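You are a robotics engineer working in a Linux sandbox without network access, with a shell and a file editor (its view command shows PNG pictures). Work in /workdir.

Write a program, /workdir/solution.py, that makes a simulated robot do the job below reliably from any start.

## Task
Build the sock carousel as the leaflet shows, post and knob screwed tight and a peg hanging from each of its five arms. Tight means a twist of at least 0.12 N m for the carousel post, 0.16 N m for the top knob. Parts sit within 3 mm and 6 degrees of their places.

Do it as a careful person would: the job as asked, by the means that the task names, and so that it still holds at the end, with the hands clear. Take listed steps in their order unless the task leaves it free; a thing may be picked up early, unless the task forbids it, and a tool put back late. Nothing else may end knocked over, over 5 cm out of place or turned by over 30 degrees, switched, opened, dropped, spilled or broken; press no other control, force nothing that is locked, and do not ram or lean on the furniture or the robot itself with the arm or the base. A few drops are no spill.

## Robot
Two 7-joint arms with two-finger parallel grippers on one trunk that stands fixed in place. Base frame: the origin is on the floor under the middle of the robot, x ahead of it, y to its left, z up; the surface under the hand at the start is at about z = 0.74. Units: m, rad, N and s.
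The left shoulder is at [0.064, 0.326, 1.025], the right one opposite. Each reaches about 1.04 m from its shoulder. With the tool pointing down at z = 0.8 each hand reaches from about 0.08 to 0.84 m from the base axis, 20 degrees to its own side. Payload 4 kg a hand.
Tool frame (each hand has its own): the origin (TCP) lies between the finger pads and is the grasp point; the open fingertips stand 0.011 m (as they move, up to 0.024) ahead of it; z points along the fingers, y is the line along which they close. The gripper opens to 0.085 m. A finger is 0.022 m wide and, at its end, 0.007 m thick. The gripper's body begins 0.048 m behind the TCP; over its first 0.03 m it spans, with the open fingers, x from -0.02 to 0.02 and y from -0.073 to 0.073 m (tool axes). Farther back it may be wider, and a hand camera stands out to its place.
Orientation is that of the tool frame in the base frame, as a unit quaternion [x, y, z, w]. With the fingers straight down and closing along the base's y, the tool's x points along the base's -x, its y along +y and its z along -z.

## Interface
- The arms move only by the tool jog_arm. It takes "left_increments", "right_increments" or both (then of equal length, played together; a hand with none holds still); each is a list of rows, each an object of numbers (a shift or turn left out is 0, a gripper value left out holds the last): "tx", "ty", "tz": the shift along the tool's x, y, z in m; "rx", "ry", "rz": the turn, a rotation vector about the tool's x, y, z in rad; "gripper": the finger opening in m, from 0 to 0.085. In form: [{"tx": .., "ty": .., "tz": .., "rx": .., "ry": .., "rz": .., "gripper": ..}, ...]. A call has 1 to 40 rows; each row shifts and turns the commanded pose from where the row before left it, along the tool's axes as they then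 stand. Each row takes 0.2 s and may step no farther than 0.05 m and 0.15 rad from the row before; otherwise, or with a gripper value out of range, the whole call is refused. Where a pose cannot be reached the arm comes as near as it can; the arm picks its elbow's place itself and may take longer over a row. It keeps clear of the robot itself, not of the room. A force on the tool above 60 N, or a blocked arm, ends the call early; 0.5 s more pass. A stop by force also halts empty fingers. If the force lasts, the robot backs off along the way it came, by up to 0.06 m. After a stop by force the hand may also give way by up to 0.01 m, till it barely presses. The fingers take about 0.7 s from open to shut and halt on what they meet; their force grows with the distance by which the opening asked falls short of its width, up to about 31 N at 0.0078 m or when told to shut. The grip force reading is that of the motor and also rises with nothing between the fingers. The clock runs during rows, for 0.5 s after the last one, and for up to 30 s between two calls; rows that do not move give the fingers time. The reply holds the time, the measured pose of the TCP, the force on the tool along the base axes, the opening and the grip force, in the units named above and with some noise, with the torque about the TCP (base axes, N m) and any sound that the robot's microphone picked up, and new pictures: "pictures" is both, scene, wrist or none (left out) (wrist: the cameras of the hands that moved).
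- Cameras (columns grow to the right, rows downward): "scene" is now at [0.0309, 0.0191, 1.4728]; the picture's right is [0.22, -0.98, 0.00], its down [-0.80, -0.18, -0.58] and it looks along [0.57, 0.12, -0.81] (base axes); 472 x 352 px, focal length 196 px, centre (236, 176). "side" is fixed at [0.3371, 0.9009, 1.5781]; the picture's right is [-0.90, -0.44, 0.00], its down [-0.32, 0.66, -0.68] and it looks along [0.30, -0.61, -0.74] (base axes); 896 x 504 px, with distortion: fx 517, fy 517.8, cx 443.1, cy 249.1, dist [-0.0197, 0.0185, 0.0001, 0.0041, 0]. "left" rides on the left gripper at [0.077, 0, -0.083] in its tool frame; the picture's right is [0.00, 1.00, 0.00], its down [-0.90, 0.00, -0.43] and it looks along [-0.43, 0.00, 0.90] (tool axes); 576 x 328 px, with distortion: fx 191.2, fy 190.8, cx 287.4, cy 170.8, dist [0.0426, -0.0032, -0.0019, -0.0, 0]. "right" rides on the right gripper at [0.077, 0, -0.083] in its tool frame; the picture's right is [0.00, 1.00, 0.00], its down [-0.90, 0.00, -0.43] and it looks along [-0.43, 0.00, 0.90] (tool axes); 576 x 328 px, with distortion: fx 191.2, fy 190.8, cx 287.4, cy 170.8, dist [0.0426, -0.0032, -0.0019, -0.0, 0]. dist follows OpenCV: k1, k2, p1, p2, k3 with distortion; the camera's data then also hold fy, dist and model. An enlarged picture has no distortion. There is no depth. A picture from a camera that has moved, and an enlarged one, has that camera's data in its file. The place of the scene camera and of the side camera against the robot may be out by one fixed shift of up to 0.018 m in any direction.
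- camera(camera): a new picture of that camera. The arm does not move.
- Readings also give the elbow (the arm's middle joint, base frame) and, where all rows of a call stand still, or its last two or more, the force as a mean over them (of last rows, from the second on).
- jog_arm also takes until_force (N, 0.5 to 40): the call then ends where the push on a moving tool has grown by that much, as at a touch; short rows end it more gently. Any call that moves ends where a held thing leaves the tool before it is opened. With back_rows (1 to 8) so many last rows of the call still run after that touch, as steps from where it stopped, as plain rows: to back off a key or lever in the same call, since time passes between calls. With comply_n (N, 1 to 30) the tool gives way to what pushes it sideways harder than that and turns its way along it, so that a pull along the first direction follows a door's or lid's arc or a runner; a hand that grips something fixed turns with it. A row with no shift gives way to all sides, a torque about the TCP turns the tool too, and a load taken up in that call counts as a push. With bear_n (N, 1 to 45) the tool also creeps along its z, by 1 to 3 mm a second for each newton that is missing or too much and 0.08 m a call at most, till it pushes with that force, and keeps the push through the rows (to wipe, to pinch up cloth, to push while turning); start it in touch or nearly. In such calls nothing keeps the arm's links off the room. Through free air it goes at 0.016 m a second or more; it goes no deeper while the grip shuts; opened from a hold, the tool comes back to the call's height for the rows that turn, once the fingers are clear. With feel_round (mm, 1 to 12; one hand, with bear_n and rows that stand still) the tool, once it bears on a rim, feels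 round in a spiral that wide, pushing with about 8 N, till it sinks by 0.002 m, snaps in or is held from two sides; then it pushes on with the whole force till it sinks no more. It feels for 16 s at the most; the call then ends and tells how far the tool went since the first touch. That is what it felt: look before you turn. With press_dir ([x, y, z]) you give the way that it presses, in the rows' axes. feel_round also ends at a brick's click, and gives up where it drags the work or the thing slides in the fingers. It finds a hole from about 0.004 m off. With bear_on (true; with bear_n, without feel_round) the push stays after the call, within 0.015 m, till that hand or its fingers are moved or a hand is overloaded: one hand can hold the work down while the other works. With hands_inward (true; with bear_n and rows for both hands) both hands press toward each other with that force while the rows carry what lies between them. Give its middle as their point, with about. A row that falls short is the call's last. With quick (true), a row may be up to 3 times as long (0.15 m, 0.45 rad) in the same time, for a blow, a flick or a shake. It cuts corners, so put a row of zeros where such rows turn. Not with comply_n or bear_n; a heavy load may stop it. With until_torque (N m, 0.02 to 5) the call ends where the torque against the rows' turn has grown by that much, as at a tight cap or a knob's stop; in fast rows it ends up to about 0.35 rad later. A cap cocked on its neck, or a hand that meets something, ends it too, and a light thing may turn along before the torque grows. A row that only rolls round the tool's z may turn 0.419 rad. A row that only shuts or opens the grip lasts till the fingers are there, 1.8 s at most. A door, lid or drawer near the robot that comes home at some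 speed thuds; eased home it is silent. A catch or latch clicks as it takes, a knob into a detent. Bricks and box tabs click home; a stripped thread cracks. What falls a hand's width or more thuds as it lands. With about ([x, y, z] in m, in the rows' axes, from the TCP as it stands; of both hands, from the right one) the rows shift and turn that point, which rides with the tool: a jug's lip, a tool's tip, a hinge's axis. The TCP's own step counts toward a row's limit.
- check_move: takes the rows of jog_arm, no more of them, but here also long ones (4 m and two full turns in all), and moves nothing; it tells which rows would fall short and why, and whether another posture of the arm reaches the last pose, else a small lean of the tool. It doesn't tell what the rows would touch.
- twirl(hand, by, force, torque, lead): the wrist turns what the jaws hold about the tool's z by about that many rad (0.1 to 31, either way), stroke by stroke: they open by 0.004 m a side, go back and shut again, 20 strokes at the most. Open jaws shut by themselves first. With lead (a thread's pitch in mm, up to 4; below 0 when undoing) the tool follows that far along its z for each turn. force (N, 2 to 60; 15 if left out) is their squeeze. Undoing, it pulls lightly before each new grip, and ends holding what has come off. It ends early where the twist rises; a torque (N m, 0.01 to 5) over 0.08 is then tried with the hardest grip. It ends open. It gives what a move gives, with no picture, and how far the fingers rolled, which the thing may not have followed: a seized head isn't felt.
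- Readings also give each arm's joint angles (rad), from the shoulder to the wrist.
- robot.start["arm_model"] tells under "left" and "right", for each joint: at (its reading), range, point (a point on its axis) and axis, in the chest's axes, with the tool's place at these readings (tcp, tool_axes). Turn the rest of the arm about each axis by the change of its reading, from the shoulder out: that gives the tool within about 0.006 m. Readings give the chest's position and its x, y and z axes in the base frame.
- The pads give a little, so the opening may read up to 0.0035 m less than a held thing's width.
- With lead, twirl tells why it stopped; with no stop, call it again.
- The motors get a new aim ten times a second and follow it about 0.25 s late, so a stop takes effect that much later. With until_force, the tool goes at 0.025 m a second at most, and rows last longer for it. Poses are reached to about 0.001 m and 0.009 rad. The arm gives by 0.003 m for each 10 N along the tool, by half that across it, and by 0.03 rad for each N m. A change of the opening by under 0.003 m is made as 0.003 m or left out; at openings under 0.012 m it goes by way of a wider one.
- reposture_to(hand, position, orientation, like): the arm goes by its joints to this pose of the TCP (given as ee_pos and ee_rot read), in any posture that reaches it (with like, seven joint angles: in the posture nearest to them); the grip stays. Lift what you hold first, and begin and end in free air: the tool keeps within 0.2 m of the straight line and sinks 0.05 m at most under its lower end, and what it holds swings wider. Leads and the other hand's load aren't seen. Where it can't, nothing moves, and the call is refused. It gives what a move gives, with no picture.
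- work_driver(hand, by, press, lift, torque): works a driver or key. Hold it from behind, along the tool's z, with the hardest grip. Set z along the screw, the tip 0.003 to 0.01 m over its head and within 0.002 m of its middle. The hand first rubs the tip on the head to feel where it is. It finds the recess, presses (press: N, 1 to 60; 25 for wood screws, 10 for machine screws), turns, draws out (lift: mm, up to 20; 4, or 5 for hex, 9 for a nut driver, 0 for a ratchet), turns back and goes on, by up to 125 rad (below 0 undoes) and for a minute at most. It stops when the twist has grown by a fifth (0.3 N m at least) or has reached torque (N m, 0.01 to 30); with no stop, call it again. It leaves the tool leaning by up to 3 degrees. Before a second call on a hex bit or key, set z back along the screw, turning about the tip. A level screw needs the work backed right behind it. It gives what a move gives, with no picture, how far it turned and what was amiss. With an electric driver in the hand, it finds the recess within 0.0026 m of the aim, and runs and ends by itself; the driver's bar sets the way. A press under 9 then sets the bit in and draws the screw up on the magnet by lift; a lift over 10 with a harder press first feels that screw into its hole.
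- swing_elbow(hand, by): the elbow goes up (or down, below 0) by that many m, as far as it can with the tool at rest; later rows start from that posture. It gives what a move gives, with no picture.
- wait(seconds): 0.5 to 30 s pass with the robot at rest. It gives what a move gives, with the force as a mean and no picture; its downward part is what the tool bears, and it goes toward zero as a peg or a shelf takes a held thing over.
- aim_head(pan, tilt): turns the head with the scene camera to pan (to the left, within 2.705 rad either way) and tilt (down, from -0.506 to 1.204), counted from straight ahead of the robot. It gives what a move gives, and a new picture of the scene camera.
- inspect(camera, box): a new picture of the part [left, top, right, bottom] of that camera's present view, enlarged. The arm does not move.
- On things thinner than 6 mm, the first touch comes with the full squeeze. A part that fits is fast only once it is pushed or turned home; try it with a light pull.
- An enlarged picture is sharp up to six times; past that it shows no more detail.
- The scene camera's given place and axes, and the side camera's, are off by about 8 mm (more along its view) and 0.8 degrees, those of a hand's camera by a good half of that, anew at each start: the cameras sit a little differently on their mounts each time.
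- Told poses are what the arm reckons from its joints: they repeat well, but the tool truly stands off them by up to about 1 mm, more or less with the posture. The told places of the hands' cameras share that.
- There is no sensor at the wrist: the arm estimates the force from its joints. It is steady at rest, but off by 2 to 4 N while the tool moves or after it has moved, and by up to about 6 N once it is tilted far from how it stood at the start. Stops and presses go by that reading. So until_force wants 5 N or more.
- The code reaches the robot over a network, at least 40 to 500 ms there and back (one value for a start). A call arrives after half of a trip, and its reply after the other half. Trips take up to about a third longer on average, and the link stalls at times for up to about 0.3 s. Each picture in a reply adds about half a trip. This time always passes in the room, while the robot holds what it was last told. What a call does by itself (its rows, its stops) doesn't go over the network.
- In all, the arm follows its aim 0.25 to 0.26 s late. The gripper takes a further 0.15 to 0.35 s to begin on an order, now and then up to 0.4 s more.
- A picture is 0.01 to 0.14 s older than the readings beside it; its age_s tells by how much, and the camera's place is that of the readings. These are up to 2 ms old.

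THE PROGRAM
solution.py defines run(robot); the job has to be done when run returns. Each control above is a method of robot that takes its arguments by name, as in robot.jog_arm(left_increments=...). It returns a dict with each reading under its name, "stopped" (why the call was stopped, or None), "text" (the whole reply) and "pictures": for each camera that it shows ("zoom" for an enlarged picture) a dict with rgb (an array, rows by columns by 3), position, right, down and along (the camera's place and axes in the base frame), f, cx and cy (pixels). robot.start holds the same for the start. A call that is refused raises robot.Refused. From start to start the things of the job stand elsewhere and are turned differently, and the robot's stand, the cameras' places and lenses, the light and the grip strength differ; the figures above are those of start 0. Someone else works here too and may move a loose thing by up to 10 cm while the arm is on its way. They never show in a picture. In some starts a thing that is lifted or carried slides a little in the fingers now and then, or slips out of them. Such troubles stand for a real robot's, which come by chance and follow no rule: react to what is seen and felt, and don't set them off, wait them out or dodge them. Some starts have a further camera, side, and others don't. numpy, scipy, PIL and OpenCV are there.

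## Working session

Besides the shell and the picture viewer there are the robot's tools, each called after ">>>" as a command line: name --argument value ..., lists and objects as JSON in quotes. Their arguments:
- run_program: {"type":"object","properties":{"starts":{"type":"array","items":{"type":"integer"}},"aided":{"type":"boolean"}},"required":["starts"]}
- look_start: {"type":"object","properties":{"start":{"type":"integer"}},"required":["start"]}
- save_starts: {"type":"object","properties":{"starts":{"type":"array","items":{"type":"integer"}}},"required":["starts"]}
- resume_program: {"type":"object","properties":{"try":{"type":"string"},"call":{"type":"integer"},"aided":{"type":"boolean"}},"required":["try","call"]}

Start 0 reads:
time_s: 0.0
left_ee_pos: [0.4752, 0.2629, 1.0424]
left_ee_rot: [0.0, 1.0, -0.001, 0.0]
left_wrist_force: [0.0, 0.0, 0.0]
left_wrist_torque: [0.0, 0.0, 0.0]
left_width: 0.0851
left_gripper_force: 0.1
left_joint angles: [2.426, -0.813, 1.447, 1.571, 0.808, 1.66, 2.201]
left_elbow: [0.2949, 0.5192, 1.3189]
right_ee_pos: [0.4376, -0.1437, 1.0723]
right_ee_rot: [0.0, 1.0, 0.001, 0.001]
right_wrist_force: [0.0, 0.0, 0.0]
right_wrist_torque: [0.0, 0.0, 0.0]
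right_width: 0.0851
right_gripper_force: 0.1
right_joint angles: [-0.065, 0.349, -0.745, 1.445, 0.236, 1.436, 2.459]
right_elbow: [0.1989, -0.3459, 1.4221]
chest position: [-0.0001, -0.0, 1.0247]
chest axes: [[1.0, 0.0, 0.0], [0.0, 1.0, 0.0], [0.0, 0.0, 1.0]]
head pan, tilt: [0.216, 0.953]
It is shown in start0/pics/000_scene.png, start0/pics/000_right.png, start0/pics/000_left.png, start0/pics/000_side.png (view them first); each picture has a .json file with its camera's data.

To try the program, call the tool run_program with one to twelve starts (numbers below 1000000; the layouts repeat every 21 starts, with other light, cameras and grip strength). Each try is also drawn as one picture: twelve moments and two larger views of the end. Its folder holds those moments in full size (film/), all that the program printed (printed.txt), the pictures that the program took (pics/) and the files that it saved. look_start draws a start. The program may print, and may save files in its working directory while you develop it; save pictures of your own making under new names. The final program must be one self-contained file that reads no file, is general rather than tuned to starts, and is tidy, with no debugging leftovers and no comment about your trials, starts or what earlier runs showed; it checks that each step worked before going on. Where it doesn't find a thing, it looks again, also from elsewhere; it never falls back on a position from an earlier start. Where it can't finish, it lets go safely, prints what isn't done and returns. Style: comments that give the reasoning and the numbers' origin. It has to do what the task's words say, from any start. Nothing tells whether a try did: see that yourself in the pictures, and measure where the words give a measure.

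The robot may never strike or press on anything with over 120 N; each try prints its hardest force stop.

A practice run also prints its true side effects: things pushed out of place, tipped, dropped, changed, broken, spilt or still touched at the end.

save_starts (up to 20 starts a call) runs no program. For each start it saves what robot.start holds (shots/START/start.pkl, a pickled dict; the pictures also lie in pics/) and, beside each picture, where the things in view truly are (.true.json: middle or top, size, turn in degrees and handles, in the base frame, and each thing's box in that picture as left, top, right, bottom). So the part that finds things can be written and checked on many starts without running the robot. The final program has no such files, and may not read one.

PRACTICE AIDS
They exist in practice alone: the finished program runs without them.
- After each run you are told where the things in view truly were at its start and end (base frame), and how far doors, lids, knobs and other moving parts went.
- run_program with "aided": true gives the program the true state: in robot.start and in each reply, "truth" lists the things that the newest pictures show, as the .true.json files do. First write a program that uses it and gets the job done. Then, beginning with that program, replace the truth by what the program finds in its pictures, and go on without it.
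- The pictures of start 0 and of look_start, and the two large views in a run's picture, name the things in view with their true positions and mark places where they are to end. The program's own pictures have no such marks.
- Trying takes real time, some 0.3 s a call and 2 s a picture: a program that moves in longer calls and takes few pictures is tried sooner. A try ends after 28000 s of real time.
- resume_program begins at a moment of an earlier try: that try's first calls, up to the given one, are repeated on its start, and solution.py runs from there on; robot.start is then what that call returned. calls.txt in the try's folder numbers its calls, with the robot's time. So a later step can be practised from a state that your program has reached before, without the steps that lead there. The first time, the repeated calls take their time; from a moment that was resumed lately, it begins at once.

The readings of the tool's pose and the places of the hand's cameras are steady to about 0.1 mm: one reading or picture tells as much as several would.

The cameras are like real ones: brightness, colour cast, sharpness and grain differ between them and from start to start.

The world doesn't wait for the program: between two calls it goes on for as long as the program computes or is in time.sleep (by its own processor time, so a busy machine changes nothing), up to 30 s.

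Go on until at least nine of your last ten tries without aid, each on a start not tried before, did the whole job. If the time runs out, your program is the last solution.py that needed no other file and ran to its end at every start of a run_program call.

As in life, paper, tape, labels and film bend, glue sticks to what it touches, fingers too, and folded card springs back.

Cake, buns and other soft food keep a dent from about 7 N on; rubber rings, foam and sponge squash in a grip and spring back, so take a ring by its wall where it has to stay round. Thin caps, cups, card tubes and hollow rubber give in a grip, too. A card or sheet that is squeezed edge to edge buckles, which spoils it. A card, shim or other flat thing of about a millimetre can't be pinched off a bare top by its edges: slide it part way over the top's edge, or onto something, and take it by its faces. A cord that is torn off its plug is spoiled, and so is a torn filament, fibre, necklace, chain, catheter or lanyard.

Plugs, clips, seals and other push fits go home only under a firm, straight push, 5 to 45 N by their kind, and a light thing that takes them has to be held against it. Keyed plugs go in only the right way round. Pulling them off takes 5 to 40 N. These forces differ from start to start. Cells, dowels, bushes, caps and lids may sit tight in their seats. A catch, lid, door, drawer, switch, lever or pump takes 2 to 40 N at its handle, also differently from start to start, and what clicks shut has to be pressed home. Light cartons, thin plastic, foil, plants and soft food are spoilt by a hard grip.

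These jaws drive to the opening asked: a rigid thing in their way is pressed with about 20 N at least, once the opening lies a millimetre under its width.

```bash
cd /workdir; ls -laR . | head -60; cat start0/pics/*.json
```

```text
.:
total 16
drwxr-xr-x  4 agent agent 4096 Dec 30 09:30 .
drwxr-xr-x 22 root  root  4096 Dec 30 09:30 ..
drwxr-xr-x  2 agent agent 4096 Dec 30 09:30 pics
drwxr-xr-x  3 agent agent 4096 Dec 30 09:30 start0

./pics:
total 8
drwxr-xr-x 2 agent agent 4096 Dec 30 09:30 .
drwxr-xr-x 4 agent agent 4096 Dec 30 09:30 ..

./start0:
total 12
drwxr-xr-x 3 agent agent 4096 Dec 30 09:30 .
drwxr-xr-x 4 agent agent 4096 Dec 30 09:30 ..
drwxr-xr-x 2 agent agent 4096 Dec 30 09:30 pics

./start0/pics:
total 1384
drwxr-xr-x 2 agent agent   4096 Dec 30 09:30 .
drwxr-xr-x 3 agent agent   4096 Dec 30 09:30 ..
-rw-r--r-- 1 agent agent    272 Jan  1  1970 000_left.json
-rw-r--r-- 1 agent agent 244310 Jan  1  1970 000_left.png
-rw-r--r-- 1 agent agent    271 Jan  1  1970 000_right.json
-rw-r--r-- 1 agent agent 259487 Jan  1  1970 000_right.png
-rw-r--r-- 1 agent agent    198 Jan  1  1970 000_scene.json
-rw-r--r-- 1 agent agent 261130 Jan  1  1970 000_scene.png
-rw-r--r-- 1 agent agent    277 Jan  1  1970 000_side.json
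-rw-r--r-- 1 agent agent 620603 Jan  1  1970 000_side.png
{"position": [0.3986, 0.2633, 1.1242], "right": [0.0001, 1.0, -0.003], "down": [0.9022, 0.0013, 0.4315], "along": [0.4315, -0.0026, -0.9022], "f": 191.2, "cx": 287.4, "cy": 170.8, "fy": 190.8, "dist": [0.0426, -0.0032, -0.0019, -0.0, 0], "model": "radial", "age_s": 0.124}{"position": [0.3603, -0.1434, 1.1552], "right": [0.0001, 1.0, 0.002], "down": [0.9021, -0.001, 0.4316], "along": [0.4317, 0.0019, -0.9021], "f": 191.2, "cx": 287.4, "cy": 170.8, "fy": 190.8, "dist": [0.0426, -0.0032, -0.0019, -0.0, 0], "model": "radial", "age_s": 0.124}{"position": [0.0309, 0.0191, 1.4728], "right": [0.2151, -0.9766, 0.0], "down": [-0.7957, -0.1752, -0.5798], "along": [0.5662, 0.1247, -0.8148], "f": 196.3, "cx": 236.0, "cy": 176.0, "age_s": 0.103}{"position": [0.3371, 0.9009, 1.5781], "right": [-0.8982, -0.4395, 0.0], "down": [-0.3242, 0.6625, -0.6753], "along": [0.2968, -0.6066, -0.7375], "f": 517.0, "cx": 443.1, "cy": 249.1, "fy": 517.8, "dist": [-0.0197, 0.0185, 0.0001, 0.0041, 0], "model": "radial", "age_s": 0.116}
```

View /workdir/start0/pics/000_scene.png

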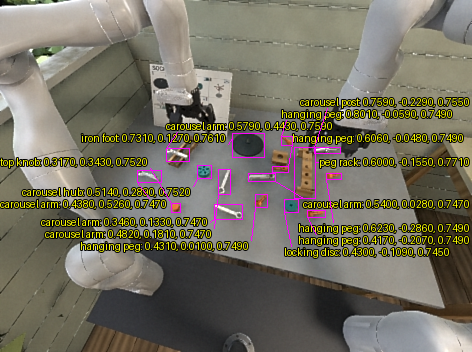

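View /workdir/start0/pics/000_right.png

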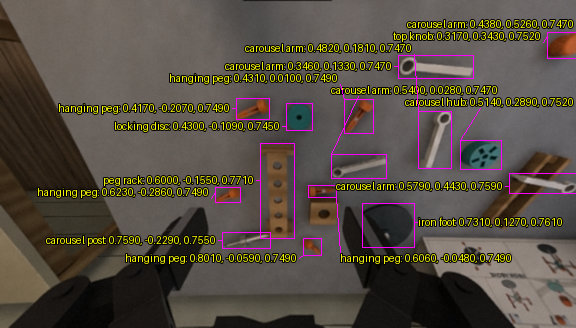

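View /workdir/start0/pics/000_left.png

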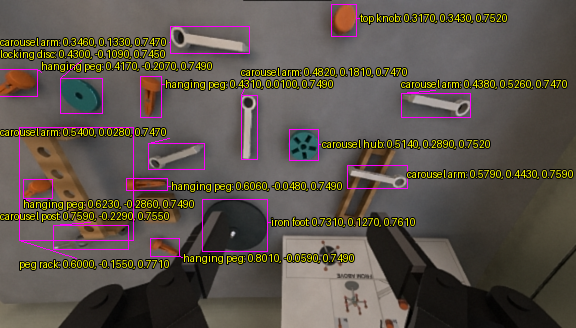

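View /workdir/start0/pics/000_side.png

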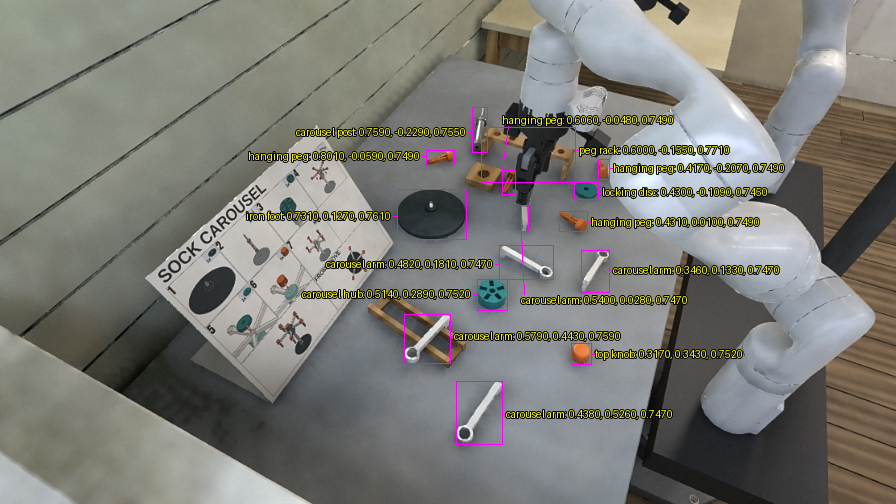

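>>> save_starts --starts '[0,1,2,3,4,5,6,7,8,9,10,11,12,13,14,15,16,17,18,19]'

```text
shots/0: start.pkl, pics/000_scene.true.json, pics/000_right.true.json, pics/000_left.true.json, pics/000_side.true.json
shots/1: start.pkl, pics/000_scene.true.json, pics/000_right.true.json, pics/000_left.true.json, pics/000_side.true.json
shots/2: start.pkl, pics/000_scene.true.json, pics/000_right.true.json, pics/000_left.true.json, pics/000_side.true.json
shots/3: start.pkl, pics/000_scene.true.json, pics/000_right.true.json, pics/000_left.true.json, pics/000_side.true.json
shots/4: start.pkl, pics/000_scene.true.json, pics/000_right.true.json, pics/000_left.true.json, pics/000_side.true.json
shots/5: start.pkl, pics/000_scene.true.json, pics/000_right.true.json, pics/000_left.true.json, pics/000_side.true.json
shots/6: start.pkl, pics/000_scene.true.json, pics/000_right.true.json, pics/000_left.true.json, pics/000_side.true.json
shots/7: start.pkl, pics/000_scene.true.json, pics/000_right.true.json, pics/000_left.true.json, pics/000_side.true.json
shots/8: start.pkl, pics/000_scene.true.json, pics/000_right.true.json, pics/000_left.true.json, pics/000_side.true.json
shots/9: start.pkl, pics/000_scene.true.json, pics/000_right.true.json, pics/000_left.true.json, pics/000_side.true.json
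shots/10: start.pkl, pics/000_scene.true.json, pics/000_right.true.json, pics/000_left.true.json, pics/000_side.true.json
shots/11: start.pkl, pics/000_scene.true.json, pics/000_right.true.json, pics/000_left.true.json, pics/000_side.true.json
shots/12: start.pkl, pics/000_scene.true.json, pics/000_right.true.json, pics/000_left.true.json, pics/000_side.true.json
shots/13: start.pkl, pics/000_scene.true.json, pics/000_right.true.json, pics/000_left.true.json, pics/000_side.true.json
shots/14: start.pkl, pics/000_scene.true.json, pics/000_right.true.json, pics/000_left.true.json, pics/000_side.true.json
shots/15: start.pkl, pics/000_scene.true.json, pics/000_right.true.json, pics/000_left.true.json, pics/000_side.true.json
shots/16: start.pkl, pics/000_scene.true.json, pics/000_right.true.json, pics/000_left.true.json, pics/000_side.true.json
shots/17: start.pkl, pics/000_scene.true.json, pics/000_right.true.json, pics/000_left.true.json, pics/000_side.true.json
shots/18: start.pkl, pics/000_scene.true.json, pics/000_right.true.json, pics/000_left.true.json, pics/000_side.true.json
shots/19: start.pkl, pics/000_scene.true.json, pics/000_right.true.json, pics/000_left.true.json, pics/000_side.true.json
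```

```bash
cd /workdir; ls -R shots | head -40; nproc; free -g; python3 -c "import cv2,scipy,numpy;print(cv2.__version__,scipy.__version__,numpy.__version__)"; pip list 2>/dev/null
```

```text
shots:
0
1
10
11
12
13
14
15
16
17
18
19
2
3
4
5
6
7
8
9

shots/0:
pics
start.pkl

shots/0/pics:
000_left.json
000_left.png
000_left.true.json
000_right.json
000_right.png
000_right.true.json
000_scene.json
000_scene.png
000_scene.true.json
000_side.json
000_side.png
000_side.true.json

2
               total        used        free      shared  buff/cache   available
Mem:               3           0           3           0           0           3
Swap:              0           0           0
4.12.0 1.16.1 2.3.5
```

```bash
cd /workdir; cat shots/0/pics/000_scene.true.json; echo; python3 -c "
import pickle
d=pickle.load(open('shots/0/start.pkl','rb'))
for k,v in d.items():
    if k=='pictures':
        for c,p in v.items(): print(c,{a:(b.shape if hasattr(b,'shape') else b) for a,b in p.items()})
    else: print(k,':',v)
"
```

```text
{"time_s": 0.0, "things": [{"name": "iron foot", "centre": [0.731, 0.127, 0.761], "size": [0.16, 0.16, 0.042], "yaw": 175.0, "tilt": 0, "foot_top_z": [0.74, 0.782], "box": [232, 133, 264, 157]}, {"name": "carousel hub", "centre": [0.514, 0.289, 0.752], "size": [0.057, 0.058, 0.025], "yaw": 153.0, "tilt": 0, "foot_top_z": [0.74, 0.765], "box": [197, 165, 211, 178]}, {"name": "carousel arm", "centre": [0.54, 0.028, 0.747], "size": [0.118, 0.026, 0.03], "yaw": -69.0, "tilt": 10, "foot_top_z": [0.722, 0.772], "box": [248, 173, 275, 181]}, {"name": "hanging peg", "centre": [0.606, -0.048, 0.749], "size": [0.026, 0.026, 0.069], "yaw": -1.0, "tilt": 80, "foot_top_z": [0.73, 0.768], "box": [272, 166, 288, 172]}, {"name": "carousel arm", "centre": [0.579, 0.443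, 0.759], "size": [0.118, 0.026, 0.03], "yaw": 78.0, "tilt": 0, "foot_top_z": [0.744, 0.774], "box": [166, 148, 189, 161]}, {"name": "hanging peg", "centre": [0.623, -0.286, 0.749], "size": [0.026, 0.026, 0.069], "yaw": -151.0, "tilt": 80, "foot_top_z": [0.73, 0.768], "box": [326, 173, 341, 179]}, {"name": "carousel arm", "centre": [0.346, 0.133, 0.747], "size": [0.118, 0.026, 0.03], "yaw": -97.0, "tilt": 10, "foot_top_z": [0.722, 0.772], "box": [214, 204, 242, 219]}, {"name": "hanging peg", "centre": [0.417, -0.207, 0.749], "size": [0.026, 0.026, 0.069], "yaw": -158.0, "tilt": 80, "foot_top_z": [0.73, 0.768], "box": [307, 210, 325, 217]}, {"name": "carousel arm", "centre": [0.438, 0.526, 0.747], "size": [0.118, 0.026, 0.03], "yaw": 79.0, "tilt": 10, "foot_top_z": [0.722, 0.772], "box": [137, 170, 161, 182]}, {"name": "hanging peg", "centre": [0.801, -0.059, 0.749], "size": [0.026, 0.026, 0.069], "yaw": -50.0, "tilt": 80, "foot_top_z": [0.73, 0.768], "box": [281, 136, 292, 145]}, {"name": "carousel arm", "centre": [0.482, 0.181, 0.747], "size": [0.118, 0.026, 0.03], "yaw": 174.0, "tilt": 10, "foot_top_z": [0.722, 0.772], "box": [218, 169, 230, 194]}, {"name": "hanging peg", "centre": [0.431, 0.01, 0.749], "size": [0.026, 0.026, 0.069], "yaw": -117.0, "tilt": 80, "foot_top_z": [0.73, 0.768], "box": [255, 194, 267, 207]}, {"name": "locking disc", "centre": [0.43, -0.109, 0.745], "size": [0.054, 0.051, 0.01], "yaw": -2.0, "tilt": 0, "foot_top_z": [0.74, 0.75], "box": [284, 199, 298, 212]}, {"name": "carousel post", "centre": [0.759, -0.229, 0.755], "size": [0.03, 0.03, 0.184], "yaw": 18.0, "tilt": 89, "foot_top_z": [0.734, 0.776], "box": [314, 147, 340, 153]}, {"name": "top knob", "centre": [0.317, 0.343, 0.752], "size": [0.032, 0.032, 0.024], "yaw": 46.0, "tilt": 0, "foot_top_z":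 [0.74, 0.764], "box": [171, 203, 180, 212]}, {"name": "peg rack", "centre": [0.6, -0.155, 0.771], "size": [0.07, 0.224, 0.062], "yaw": -90.0, "tilt": 0, "foot_top_z": [0.74, 0.802], "box": [294, 147, 315, 198]}]}
stopped : None
text : time_s: 0.0
left_ee_pos: [0.4752, 0.2629, 1.0424]
left_ee_rot: [0.0, 1.0, -0.001, 0.0]
left_wrist_force: [0.0, 0.0, 0.0]
left_wrist_torque: [0.0, 0.0, 0.0]
left_width: 0.0851
left_gripper_force: 0.1
left_joint angles: [2.426, -0.813, 1.447, 1.571, 0.808, 1.66, 2.201]
left_elbow: [0.2949, 0.5192, 1.3189]
right_ee_pos: [0.4376, -0.1437, 1.0723]
right_ee_rot: [0.0, 1.0, 0.001, 0.001]
right_wrist_force: [0.0, 0.0, 0.0]
right_wrist_torque: [0.0, 0.0, 0.0]
right_width: 0.0851
right_gripper_force: 0.1
right_joint angles: [-0.065, 0.349, -0.745, 1.445, 0.236, 1.436, 2.459]
right_elbow: [0.1989, -0.3459, 1.4221]
chest position: [-0.0001, -0.0, 1.0247]
chest axes: [[1.0, 0.0, 0.0], [0.0, 1.0, 0.0], [0.0, 0.0, 1.0]]
head pan, tilt: [0.216, 0.953]
time_s : 0.0
left_ee_pos : [0.4752, 0.2629, 1.0424]
left_ee_rot : [0.0, 1.0, -0.001, 0.0]
left_wrist_force : [0.0, 0.0, 0.0]
left_wrist_torque : [0.0, 0.0, 0.0]
left_width : 0.0851
left_gripper_force : 0.1
left_joint angles : [2.426, -0.813, 1.447, 1.571, 0.808, 1.66, 2.201]
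left_elbow : [0.2949, 0.5192, 1.3189]
right_ee_pos : [0.4376, -0.1437, 1.0723]
right_ee_rot : [0.0, 1.0, 0.001, 0.001]
right_wrist_force : [0.0, 0.0, 0.0]
right_wrist_torque : [0.0, 0.0, 0.0]
right_width : 0.0851
right_gripper_force : 0.1
right_joint angles : [-0.065, 0.349, -0.745, 1.445, 0.236, 1.436, 2.459]
right_elbow : [0.1989, -0.3459, 1.4221]
chest position : [-0.0001, -0.0, 1.0247]
chest axes : [[1.0, 0.0, 0.0], [0.0, 1.0, 0.0], [0.0, 0.0, 1.0]]
head pan, tilt : [0.216, 0.953]
scene {'position': (3,), 'right': (3,), 'down': (3,), 'along': (3,), 'f': 196.3, 'cx': 236.0, 'cy': 176.0, 'age_s': 0.103, 'rgb': (352, 472, 3)}
right {'position': (3,), 'right': (3,), 'down': (3,), 'along': (3,), 'f': 191.2, 'cx': 287.4, 'cy': 170.8, 'fy': 190.8, 'dist': (5,), 'model': 'radial', 'age_s': 0.124, 'rgb': (328, 576, 3)}
left {'position': (3,), 'right': (3,), 'down': (3,), 'along': (3,), 'f': 191.2, 'cx': 287.4, 'cy': 170.8, 'fy': 190.8, 'dist': (5,), 'model': 'radial', 'age_s': 0.124, 'rgb': (328, 576, 3)}
side {'position': (3,), 'right': (3,), 'down': (3,), 'along': (3,), 'f': 517.0, 'cx': 443.1, 'cy': 249.1, 'fy': 517.8, 'dist': (5,), 'model': 'radial', 'age_s': 0.116, 'rgb': (504, 896, 3)}
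arm_model : {'left': {'at': [2.42653, -0.81263, 1.44635, 1.5701, 0.80791, 1.65911, 2.20086], 'range': [[-3.05433, 3.05433], [-2.19911, 2.19911], [-3.05433, 3.05433], [0.03491, 2.53073], [-3.05433, 3.05433], [-2.04204, 2.04204], [-3.05433, 3.05433]], 'point': [[0.06, 0.33, -0.1284], [0.0635, 0.3259, 0.0], [0.1831, 0.4213, 0.1446], [0.2946, 0.5192, 0.2939], [0.413, 0.3492, 0.3174], [0.475, 0.2638, 0.327], [0.475, 0.2633, 0.1595]], 'axis': [[0.0, 0.0, -1.0], [0.6556, -0.7551, 0.0], [0.5483, 0.4761, 0.6875], [0.5966, 0.3535, -0.7205], [0.5865, -0.8049, 0.0907], [0.8083, 0.5888, -0.0009], [0.0008, -0.0026, -1.0]], 'slides': [False, False, False, False, False, False, False], 'tcp': [0.4751, 0.2629, 0.0175], 'tool_axes': [[-1.0, 0.0005, -0.0008], [0.0005, 1.0, -0.0026], [0.0008, -0.0026, -1.0]]}, 'right': {'at': [-0.06423, 0.34924, -0.74543, 1.44443, 0.2351, 1.4371, 2.45952], 'range': [[-3.05433, 3.05433], [-2.19911, 2.19911], [-3.05433, 3.05433], [0.03491, 2.53073], [-3.05433, 3.05433], [-2.04204, 2.04204], [-3.05433, 3.05433]], 'point': [[0.06, -0.33, -0.1284], [0.0597, -0.3354, 0.0], [0.1311, -0.3463, 0.1977], [0.1992, -0.346, 0.3968], [0.3559, -0.2109, 0.371], [0.4373, -0.1446, 0.3571], [0.4373, -0.144, 0.1897]], 'axis': [[0.0, 0.0, 1.0], [0.0642, 0.9979, 0.0], [-0.3415, 0.022, -0.9396], [-0.5889, 0.7742, 0.2321], [-0.7697, -0.6248, 0.131], [-0.6301, 0.7765, 0.0013], [-0.0009, -0.0024, 1.0]], 'slides': [False, False, False, False, False, False, False], 'tcp': [0.4375, -0.1437, 0.0476], 'tool_axes': [[-1.0, 0.0005, -0.0009], [0.0005, 1.0, 0.0024], [0.0009, 0.0024, -1.0]]}}
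```

```bash
cd /workdir; mkdir -p v; cat > tools.py <<'E'
import pickle, json, numpy as np, cv2, glob, os
from PIL import Image
def load(s): return pickle.load(open(f'/workdir/shots/{s}/start.pkl','rb'))
def truth(s):
    out=[]
    for f in sorted(glob.glob(f'/workdir/shots/{s}/pics/*.true.json')):
        for t in json.load(open(f))['things']:
            if not any(o['name']==t['name'] and o['centre']==t['centre'] for o in out): out.append(t)
    return out
E
python3 -c "
from tools import *
for s in range(20):
    d=load(s); T=truth(s)
    print('== start',s,list(d['pictures']),d['left_ee_pos'],d['right_ee_pos'],d['chest position'],d['head pan, tilt'])
    for t in sorted(T,key=lambda t:t['name']): print('   ',t['name'],t['centre'],t['size'],t['yaw'],t['tilt'],t['foot_top_z'])
" | head -150
```

```text
== start 0 ['scene', 'right', 'left', 'side'] [0.4752, 0.2629, 1.0424] [0.4376, -0.1437, 1.0723] [-0.0001, -0.0, 1.0247] [0.216, 0.953]
    carousel arm [0.54, 0.028, 0.747] [0.118, 0.026, 0.03] -69.0 10 [0.722, 0.772]
    carousel arm [0.579, 0.443, 0.759] [0.118, 0.026, 0.03] 78.0 0 [0.744, 0.774]
    carousel arm [0.346, 0.133, 0.747] [0.118, 0.026, 0.03] -97.0 10 [0.722, 0.772]
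    carousel arm [0.438, 0.526, 0.747] [0.118, 0.026, 0.03] 79.0 10 [0.722, 0.772]
    carousel arm [0.482, 0.181, 0.747] [0.118, 0.026, 0.03] 174.0 10 [0.722, 0.772]
    carousel hub [0.514, 0.289, 0.752] [0.057, 0.058, 0.025] 153.0 0 [0.74, 0.765]
    carousel post [0.759, -0.229, 0.755] [0.03, 0.03, 0.184] 18.0 89 [0.734, 0.776]
    hanging peg [0.606, -0.048, 0.749] [0.026, 0.026, 0.069] -1.0 80 [0.73, 0.768]
    hanging peg [0.623, -0.286, 0.749] [0.026, 0.026, 0.069] -151.0 80 [0.73, 0.768]
    hanging peg [0.417, -0.207, 0.749] [0.026, 0.026, 0.069] -158.0 80 [0.73, 0.768]
    hanging peg [0.801, -0.059, 0.749] [0.026, 0.026, 0.069] -50.0 80 [0.73, 0.768]
    hanging peg [0.431, 0.01, 0.749] [0.026, 0.026, 0.069] -117.0 80 [0.73, 0.768]
    iron foot [0.731, 0.127, 0.761] [0.16, 0.16, 0.042] 175.0 0 [0.74, 0.782]
    locking disc [0.43, -0.109, 0.745] [0.054, 0.051, 0.01] -2.0 0 [0.74, 0.75]
    peg rack [0.6, -0.155, 0.771] [0.07, 0.224, 0.062] -90.0 0 [0.74, 0.802]
    top knob [0.317, 0.343, 0.752] [0.032, 0.032, 0.024] 46.0 0 [0.74, 0.764]
== start 1 ['scene', 'right', 'left', 'side'] [0.5218, 0.1519, 1.0351] [0.4692, -0.2729, 1.019] [0.0001, -0.0, 1.0248] [0.126, 0.819]
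    carousel arm [0.72, 0.02, 0.757] [0.118, 0.026, 0.03] -92.0 2 [0.74, 0.774]
    carousel arm [0.481, 0.468, 0.747] [0.118, 0.026, 0.03] 144.0 10 [0.722, 0.772]
    carousel arm [0.477, 0.21, 0.747] [0.118, 0.026, 0.03] -167.0 10 [0.722, 0.772]
    carousel arm [0.78, 0.276, 0.747] [0.118, 0.026, 0.03] 93.0 10 [0.722, 0.772]
    carousel arm [0.823, 0.061, 0.747] [0.118, 0.026, 0.03] -160.0 10 [0.722, 0.772]
    carousel hub [0.661, 0.234, 0.752] [0.057, 0.058, 0.025] 50.0 0 [0.74, 0.765]
    carousel post [0.785, -0.018, 0.755] [0.03, 0.03, 0.184] -108.0 89 [0.734, 0.776]
    hanging peg [0.372, -0.157, 0.749] [0.026, 0.026, 0.069] 19.0 80 [0.73, 0.768]
    hanging peg [0.496, -0.196, 0.749] [0.026, 0.026, 0.069] -2.0 80 [0.73, 0.768]
    hanging peg [0.591, -0.267, 0.749] [0.026, 0.026, 0.069] -17.0 80 [0.73, 0.768]
    hanging peg [0.746, -0.297, 0.749] [0.026, 0.026, 0.069] -70.0 80 [0.73, 0.768]
    hanging peg [0.388, 0.011, 0.749] [0.026, 0.026, 0.069] 148.0 80 [0.73, 0.768]
    iron foot [0.608, 0.046, 0.761] [0.16, 0.16, 0.042] -91.0 0 [0.74, 0.782]
    locking disc [0.569, -0.085, 0.745] [0.054, 0.051, 0.01] 14.0 0 [0.74, 0.75]
    peg rack [0.65, -0.205, 0.771] [0.07, 0.224, 0.062] -90.0 0 [0.74, 0.802]
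    top knob [0.758, 0.145, 0.752] [0.032, 0.032, 0.024] 4.0 0 [0.74, 0.764]
== start 2 ['scene', 'right', 'left', 'side'] [0.4292, 0.1642, 1.077] [0.4986, -0.2159, 1.0325] [0.0, -0.0001, 1.0249] [0.037, 0.965]
    carousel arm [0.588, 0.189, 0.747] [0.118, 0.026, 0.03] 33.0 10 [0.722, 0.772]
    carousel arm [0.736, 0.106, 0.747] [0.118, 0.026, 0.03] -89.0 10 [0.722, 0.772]
    carousel arm [0.411, 0.161, 0.747] [0.118, 0.026, 0.03] -144.0 10 [0.722, 0.772]
    carousel arm [0.628, 0.353, 0.759] [0.118, 0.026, 0.03] 102.0 0 [0.744, 0.774]
    carousel arm [0.668, 0.361, 0.759] [0.118, 0.026, 0.03] 102.0 0 [0.744, 0.774]
    carousel hub [0.546, -0.124, 0.752] [0.057, 0.058, 0.025] 118.0 0 [0.74, 0.765]
    carousel post [0.64, 0.022, 0.755] [0.03, 0.03, 0.184] -107.0 89 [0.739, 0.771]
    hanging peg [0.665, -0.07, 0.749] [0.026, 0.026, 0.069] 133.0 80 [0.73, 0.768]
    hanging peg [0.774, -0.189, 0.749] [0.026, 0.026, 0.069] 117.0 80 [0.73, 0.768]
    hanging peg [0.807, -0.029, 0.749] [0.026, 0.026, 0.069] -154.0 80 [0.73, 0.768]
    hanging peg [0.485, -0.338, 0.749] [0.026, 0.026, 0.069] -110.0 80 [0.73, 0.768]
    hanging peg [0.382, -0.261, 0.749] [0.026, 0.026, 0.069] -167.0 80 [0.73, 0.768]
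    iron foot [0.511, 0.019, 0.761] [0.16, 0.16, 0.042] 92.0 0 [0.74, 0.782]
    locking disc [0.34, -0.056, 0.745] [0.054, 0.051, 0.01] -7.0 0 [0.74, 0.75]
    peg rack [0.6, -0.255, 0.771] [0.07, 0.224, 0.062] -90.0 0 [0.74, 0.802]
    top knob [0.712, 0.233, 0.752] [0.032, 0.032, 0.024] -179.0 0 [0.74, 0.764]
== start 3 ['scene', 'right', 'left', 'side'] [0.4781, 0.258, 1.0074] [0.4826, -0.2502, 0.9898] [0.0001, -0.0, 1.0248] [0.08, 1.014]
    carousel arm [0.514, 0.383, 0.759] [0.118, 0.026, 0.03] 85.0 0 [0.744, 0.774]
    carousel arm [0.555, 0.38, 0.759] [0.118, 0.026, 0.03] 85.0 0 [0.744, 0.774]
    carousel arm [0.399, 0.402, 0.747] [0.118, 0.026, 0.03] -137.0 10 [0.722, 0.772]
    carousel arm [0.637, 0.373, 0.759] [0.118, 0.026, 0.03] 85.0 0 [0.744, 0.774]
    carousel arm [0.781, 0.006, 0.747] [0.118, 0.026, 0.03] -71.0 10 [0.722, 0.772]
    carousel hub [0.345, 0.248, 0.752] [0.057, 0.058, 0.025] 116.0 0 [0.74, 0.765]
    carousel post [0.701, 0.121, 0.755] [0.03, 0.03, 0.184] -100.0 89 [0.739, 0.771]
    hanging peg [0.873, -0.084, 0.749] [0.026, 0.026, 0.069] 161.0 80 [0.73, 0.768]
    hanging peg [0.36, -0.073, 0.749] [0.026, 0.026, 0.069] -120.0 80 [0.73, 0.768]
    hanging peg [0.49, -0.274, 0.749] [0.026, 0.026, 0.069] 27.0 80 [0.73, 0.768]
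    hanging peg [0.463, -0.115, 0.749] [0.026, 0.026, 0.069] -82.0 80 [0.73, 0.768]
    hanging peg [0.804, -0.094, 0.749] [0.026, 0.026, 0.069] -89.0 80 [0.73, 0.768]
    iron foot [0.509, 0.063, 0.761] [0.16, 0.16, 0.042] -173.0 0 [0.74, 0.782]
    locking disc [0.7, -0.315, 0.745] [0.054, 0.051, 0.01] -115.0 0 [0.74, 0.75]
    peg rack [0.6, -0.205, 0.771] [0.07, 0.224, 0.062] -90.0 0 [0.74, 0.802]
    top knob [0.635, 0.257, 0.752] [0.032, 0.032, 0.024] 7.0 0 [0.74, 0.764]
== start 4 ['scene', 'right', 'left', 'side'] [0.4986, 0.2162, 1.0456] [0.4317, -0.1588, 1.0781] [0.0001, 0.0001, 1.0248] [0.045, 0.908]
    arm rest [0.69, 0.383, 0.751] [0.055, 0.2, 0.022] -90.0 0 [0.74, 0.762]
    carousel arm [0.425, 0.179, 0.747] [0.118, 0.026, 0.03] -92.0 10 [0.722, 0.772]
    carousel arm [0.793, 0.15, 0.747] [0.118, 0.026, 0.03] 61.0 10 [0.722, 0.772]
    carousel arm [0.69, 0.395, 0.759] [0.118, 0.026, 0.03] 90.0 0 [0.744, 0.774]
    carousel arm [0.635, 0.277, 0.747] [0.118, 0.026, 0.03] -151.0 10 [0.722, 0.772]
    carousel arm [0.511, 0.376, 0.747] [0.118, 0.026, 0.03] 78.0 10 [0.722, 0.772]
    carousel hub [0.806, 0.272, 0.752] [0.057, 0.058, 0.025] 67.0 0 [0.74, 0.765]
    carousel post [0.854, 0.119, 0.755] [0.03, 0.03, 0.184] -87.0 89 [0.739, 0.771]
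    hanging peg [0.666, -0.278, 0.749] [0.026, 0.026, 0.069] 145.0 80 [0.73, 0.768]
    hanging peg [0.505, 0.12, 0.749] [0.026, 0.026, 0.069] 61.0 80 [0.73, 0.768]
    hanging peg [0.763, -0.272, 0.749] [0.026, 0.026, 0.069] -7.0 80 [0.73, 0.768]
    hanging peg [0.513, -0.055, 0.749] [0.026, 0.026, 0.069] 117.0 80 [0.73, 0.768]
    hanging peg [0.634, -0.069, 0.749] [0.026, 0.026, 0.069] -63.0 80 [0.73, 0.768]
    iron foot [0.66, 0.11, 0.761] [0.16, 0.16, 0.042] -90.0 0 [0.74, 0.782]
    locking disc [0.429, 0.029, 0.745] [0.054, 0.051, 0.01] 22.0 0 [0.74, 0.75]
    top knob [0.746, 0.473, 0.752] [0.032, 0.032, 0.024] -124.0 0 [0.74, 0.764]
== start 5 ['scene', 'right', 'left', 'side'] [0.5369, 0.0829, 1.0153] [0.5349, -0.3276, 0.9992] [-0.0001, -0.0, 1.0248] [-0.044, 0.929]
    carousel arm [0.56, 0.37, 0.759] [0.118, 0.026, 0.03] 67.0 0 [0.744, 0.774]
    carousel arm [0.598, 0.354, 0.759] [0.118, 0.026, 0.03] 67.0 0 [0.744, 0.774]
    carousel arm [0.479, 0.054, 0.747] [0.118, 0.026, 0.03] -111.0 10 [0.722, 0.772]
    carousel arm [0.355, 0.208, 0.747] [0.118, 0.026, 0.03] -109.0 10 [0.722, 0.772]
    carousel arm [0.789, 0.087, 0.747] [0.118, 0.026, 0.03] -128.0 10 [0.722, 0.772]
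    carousel hub [0.586, 0.164, 0.752] [0.057, 0.058, 0.025] -52.0 0 [0.74, 0.765]
    carousel post [0.595, -0.162, 0.755] [0.03, 0.03, 0.184] -55.0 89 [0.739, 0.771]
    hanging peg [0.472, -0.27, 0.749] [0.026, 0.026, 0.069] -146.0 80 [0.73, 0.768]
    hanging peg [0.809, -0.182, 0.749] [0.026, 0.026, 0.069] 46.0 80 [0.73, 0.768]
    hanging peg [0.369, -0.133, 0.749] [0.026, 0.026, 0.069] 156.0 80 [0.73, 0.768]
    hanging peg [0.587, -0.346, 0.749] [0.026, 0.026, 0.069] 23.0 80 [0.73, 0.768]
    hanging peg [0.831, -0.327, 0.749] [0.026, 0.026, 0.069] -94.0 80 [0.73, 0.768]
    iron foot [0.62, 0.006, 0.761] [0.16, 0.16, 0.042] -177.0 0 [0.74, 0.782]
    locking disc [0.478, -0.095, 0.745] [0.054, 0.051, 0.01] -13.0 0 [0.74, 0.75]
    peg rack [0.65, -0.255, 0.771] [0.07, 0.224, 0.062] -90.0 0 [0.74, 0.802]
    top knob [0.67, 0.224, 0.752] [0.032, 0.032, 0.024] 14.0 0 [0.74, 0.764]
== start 6 ['scene', 'right', 'left', 'side'] [0.4912, 0.2325, 1.0621] [0.4984, -0.2177, 1.0617] [-0.0002, -0.0, 1.025] [0.054, 0.813]
    carousel arm [0.374, 0.257, 0.747] [0.118, 0.026, 0.03] 61.0 10 [0.722, 0.772]
    carousel arm [0.497, 0.309, 0.747] [0.118, 0.026, 0.03] -36.0 10 [0.722, 0.772]
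    carousel arm [0.743, 0.274, 0.747] [0.118, 0.026, 0.03] -61.0 10 [0.722, 0.772]
    carousel arm [0.596, 0.312, 0.747] [0.118, 0.026, 0.03] -108.0 10 [0.722, 0.772]
    carousel arm [0.672, 0.445, 0.759] [0.118, 0.026, 0.03] 90.0 0 [0.744, 0.774]
    carousel hub [0.344, 0.398, 0.752] [0.057, 0.058, 0.025] -158.0 0 [0.74, 0.765]
    carousel post [0.705, 0.122, 0.755] [0.03, 0.03, 0.184] -59.0 89 [0.732, 0.777]
    hanging peg [0.546, -0.232, 0.749] [0.026, 0.026, 0.069] -6.0 80 [0.73, 0.768]
    hanging peg [0.44, -0.155, 0.749] [0.026, 0.026, 0.069] 26.0 80 [0.73, 0.768]
    hanging peg [0.435, -0.012, 0.749] [0.026, 0.026, 0.069] -46.0 80 [0.73, 0.768]
    hanging peg [0.702, -0.203, 0.749] [0.026, 0.026, 0.069] 38.0 80 [0.73, 0.768]
    hanging peg [0.871, 0.009, 0.749] [0.026, 0.026, 0.069] -39.0 80 [0.73, 0.768]
    iron foot [0.553, 0.145, 0.761] [0.16, 0.16, 0.042] -93.0 0 [0.74, 0.782]
    locking disc [0.391, 0.083, 0.745] [0.054, 0.051, 0.01] 35.0 0 [0.74, 0.75]
    peg rack [0.6, -0.105, 0.771] [0.07, 0.224, 0.062] -90.0 0 [0.74, 0.802]
    top knob [0.761, 0.489, 0.752] [0.032, 0.032, 0.024] -19.0 0 [0.74, 0.764]
== start 7 ['scene', 'right', 'left', 'side'] [0.5085, 0.1913, 0.9877] [0.5204, -0.2919, 1.0008] [-0.0001, 0.0001, 1.0248] [-0.003, 0.929]
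    carousel arm [0.464, 0.16, 0.747] [0.118, 0.026, 0.03] 103.0 10 [0.722, 0.772]
    carousel arm [0.623, 0.257, 0.759] [0.118, 0.026, 0.03] 95.0 0 [0.744, 0.774]
    carousel arm [0.663, 0.261, 0.759] [0.118, 0.026, 0.03] 95.0 0 [0.744, 0.774]
    carousel arm [0.815, 0.095, 0.747] [0.118, 0.026, 0.03] -100.0 10 [0.722, 0.772]
    carousel arm [0.579, 0.131, 0.747] [0.118, 0.026, 0.03] -175.0 10 [0.722, 0.772]
    carousel hub [0.485, 0.031, 0.752] [0.057, 0.058, 0.025] 117.0 0 [0.74, 0.765]
    carousel post [0.692, -0.424, 0.755] [0.03, 0.03, 0.184] 162.0 89 [0.739, 0.771]
    hanging peg [0.445, -0.076, 0.749] [0.026, 0.026, 0.069] 10.0 80 [0.73, 0.768]
    hanging peg [0.503, -0.303, 0.749] [0.026, 0.026, 0.069] -173.0 80 [0.73, 0.768]
    hanging peg [0.902, -0.326, 0.749] [0.026, 0.026, 0.069] 6.0 80 [0.73, 0.768]
    hanging peg [0.484, -0.19, 0.749] [0.026, 0.026, 0.069] -117.0 80 [0.73, 0.768]
    hanging peg [0.821, -0.002, 0.749] [0.026, 0.026, 0.069] 1.0 80 [0.73, 0.768]
    iron foot [0.653, -0.043, 0.761] [0.16, 0.16, 0.042] -88.0 0 [0.74, 0.782]
    locking disc [0.514, -0.086, 0.745] [0.054, 0.051, 0.01] 52.0 0 [0.74, 0.75]
    peg rack [0.7, -0.305, 0.771] [0.07, 0.224, 0.062] -90.0 0 [0.74, 0.802]
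    top knob [0.75, 0.124, 0.752] [0.032, 0.032, 0.024] 3.0 0 [0.74, 0.764]
== start 8 ['scene', 'right', 'left', 'side'] [0.5239, 0.3436, 1.0135] [0.5329, -0.1068, 1.0107] [-0.0, -0.0, 1.0247] [0.087, 0.909]
    carousel arm [0.505, 0.167, 0.747] [0.118, 0.026, 0.03] -112.0 10 [0.722, 0.772]
    carousel arm [0.655, 0.381, 0.759] [0.118, 0.026, 0.03] 99.0 0 [0.744, 0.774]
    carousel arm [0.682, 0.477, 0.747] [0.118, 0.026, 0.03] -1.0 10 [0.722, 0.772]
    carousel arm [0.846, 0.08, 0.747] [0.118, 0.026, 0.03] -104.0 10 [0.722, 0.772]
    carousel arm [0.433, 0.306, 0.747] [0.118, 0.026, 0.03] 83.0 10 [0.722, 0.772]
    carousel hub [0.642, 0.266, 0.752] [0.057, 0.058, 0.025] 58.0 0 [0.74, 0.765]
    carousel post [0.87, 0.212, 0.755] [0.03, 0.03, 0.184] -24.0 89 [0.739, 0.771]
    hanging peg [0.606, -0.031, 0.749] [0.026, 0.026, 0.069] 5.0 80 [0.73, 0.768]
    hanging peg [0.651, -0.285, 0.749] [0.026, 0.026, 0.069] 128.0 80 [0.73, 0.768]
    hanging peg [0.537, -0.173, 0.749] [0.026, 0.026, 0.069] -29.0 80 [0.73, 0.768]
    hanging peg [0.855, -0.159, 0.749] [0.026, 0.026, 0.069] -174.0 80 [0.73, 0.768]
    hanging peg [0.676, -0.041, 0.749] [0.026, 0.026, 0.069] -25.0 80 [0.73, 0.768]
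    iron foot [0.668, 0.104, 0.761] [0.16, 0.16, 0.042] -85.0 0 [0.74, 0.782]Traceback (most recent call last):
  File "<string>", line 6, in <module>
    for t in sorted(T,key=lambda t:t['name']): print('   ',t['name'],t['centre'],t['size'],t['yaw'],t['tilt'],t['foot_top_z'])
                                               ~~~~~^^^^^^^^^^^^^^^^^^^^^^^^^^^^^^^^^^^^^^^^^^^^^^^^^^^^^^^^^^^^^^^^^^^^^^^^^^
BrokenPipeError: [Errno 32] Broken pipe
```

```bash
cd /workdir; python3 -c "
from tools import *
ims=[]
for s in range(20):
    d=load(s)
    if 'side' in d['pictures']: ims.append(cv2.resize(d['pictures']['side']['rgb'],(672,378),interpolation=cv2.INTER_AREA)); print(s)
    else: print(s,'no side')
while len(ims)%3: ims.append(ims[0]*0)
rows=[np.hstack(ims[i:i+3]) for i in range(0,len(ims),3)]
Image.fromarray(np.vstack(rows[:4])).save('v/sides1.png')
Image.fromarray(np.vstack(rows[4:])).save('v/sides2.png')
d=load(0)
Image.fromarray(cv2.resize(d['pictures']['side']['rgb'][80:460,130:650],None,fx=3,fy=3,interpolation=cv2.INTER_CUBIC)).save('v/a.png')
"
```

```text
0
1
2
3
4
5
6
7
8
9
10
11
12
13
14
15
16
17
18
19
```

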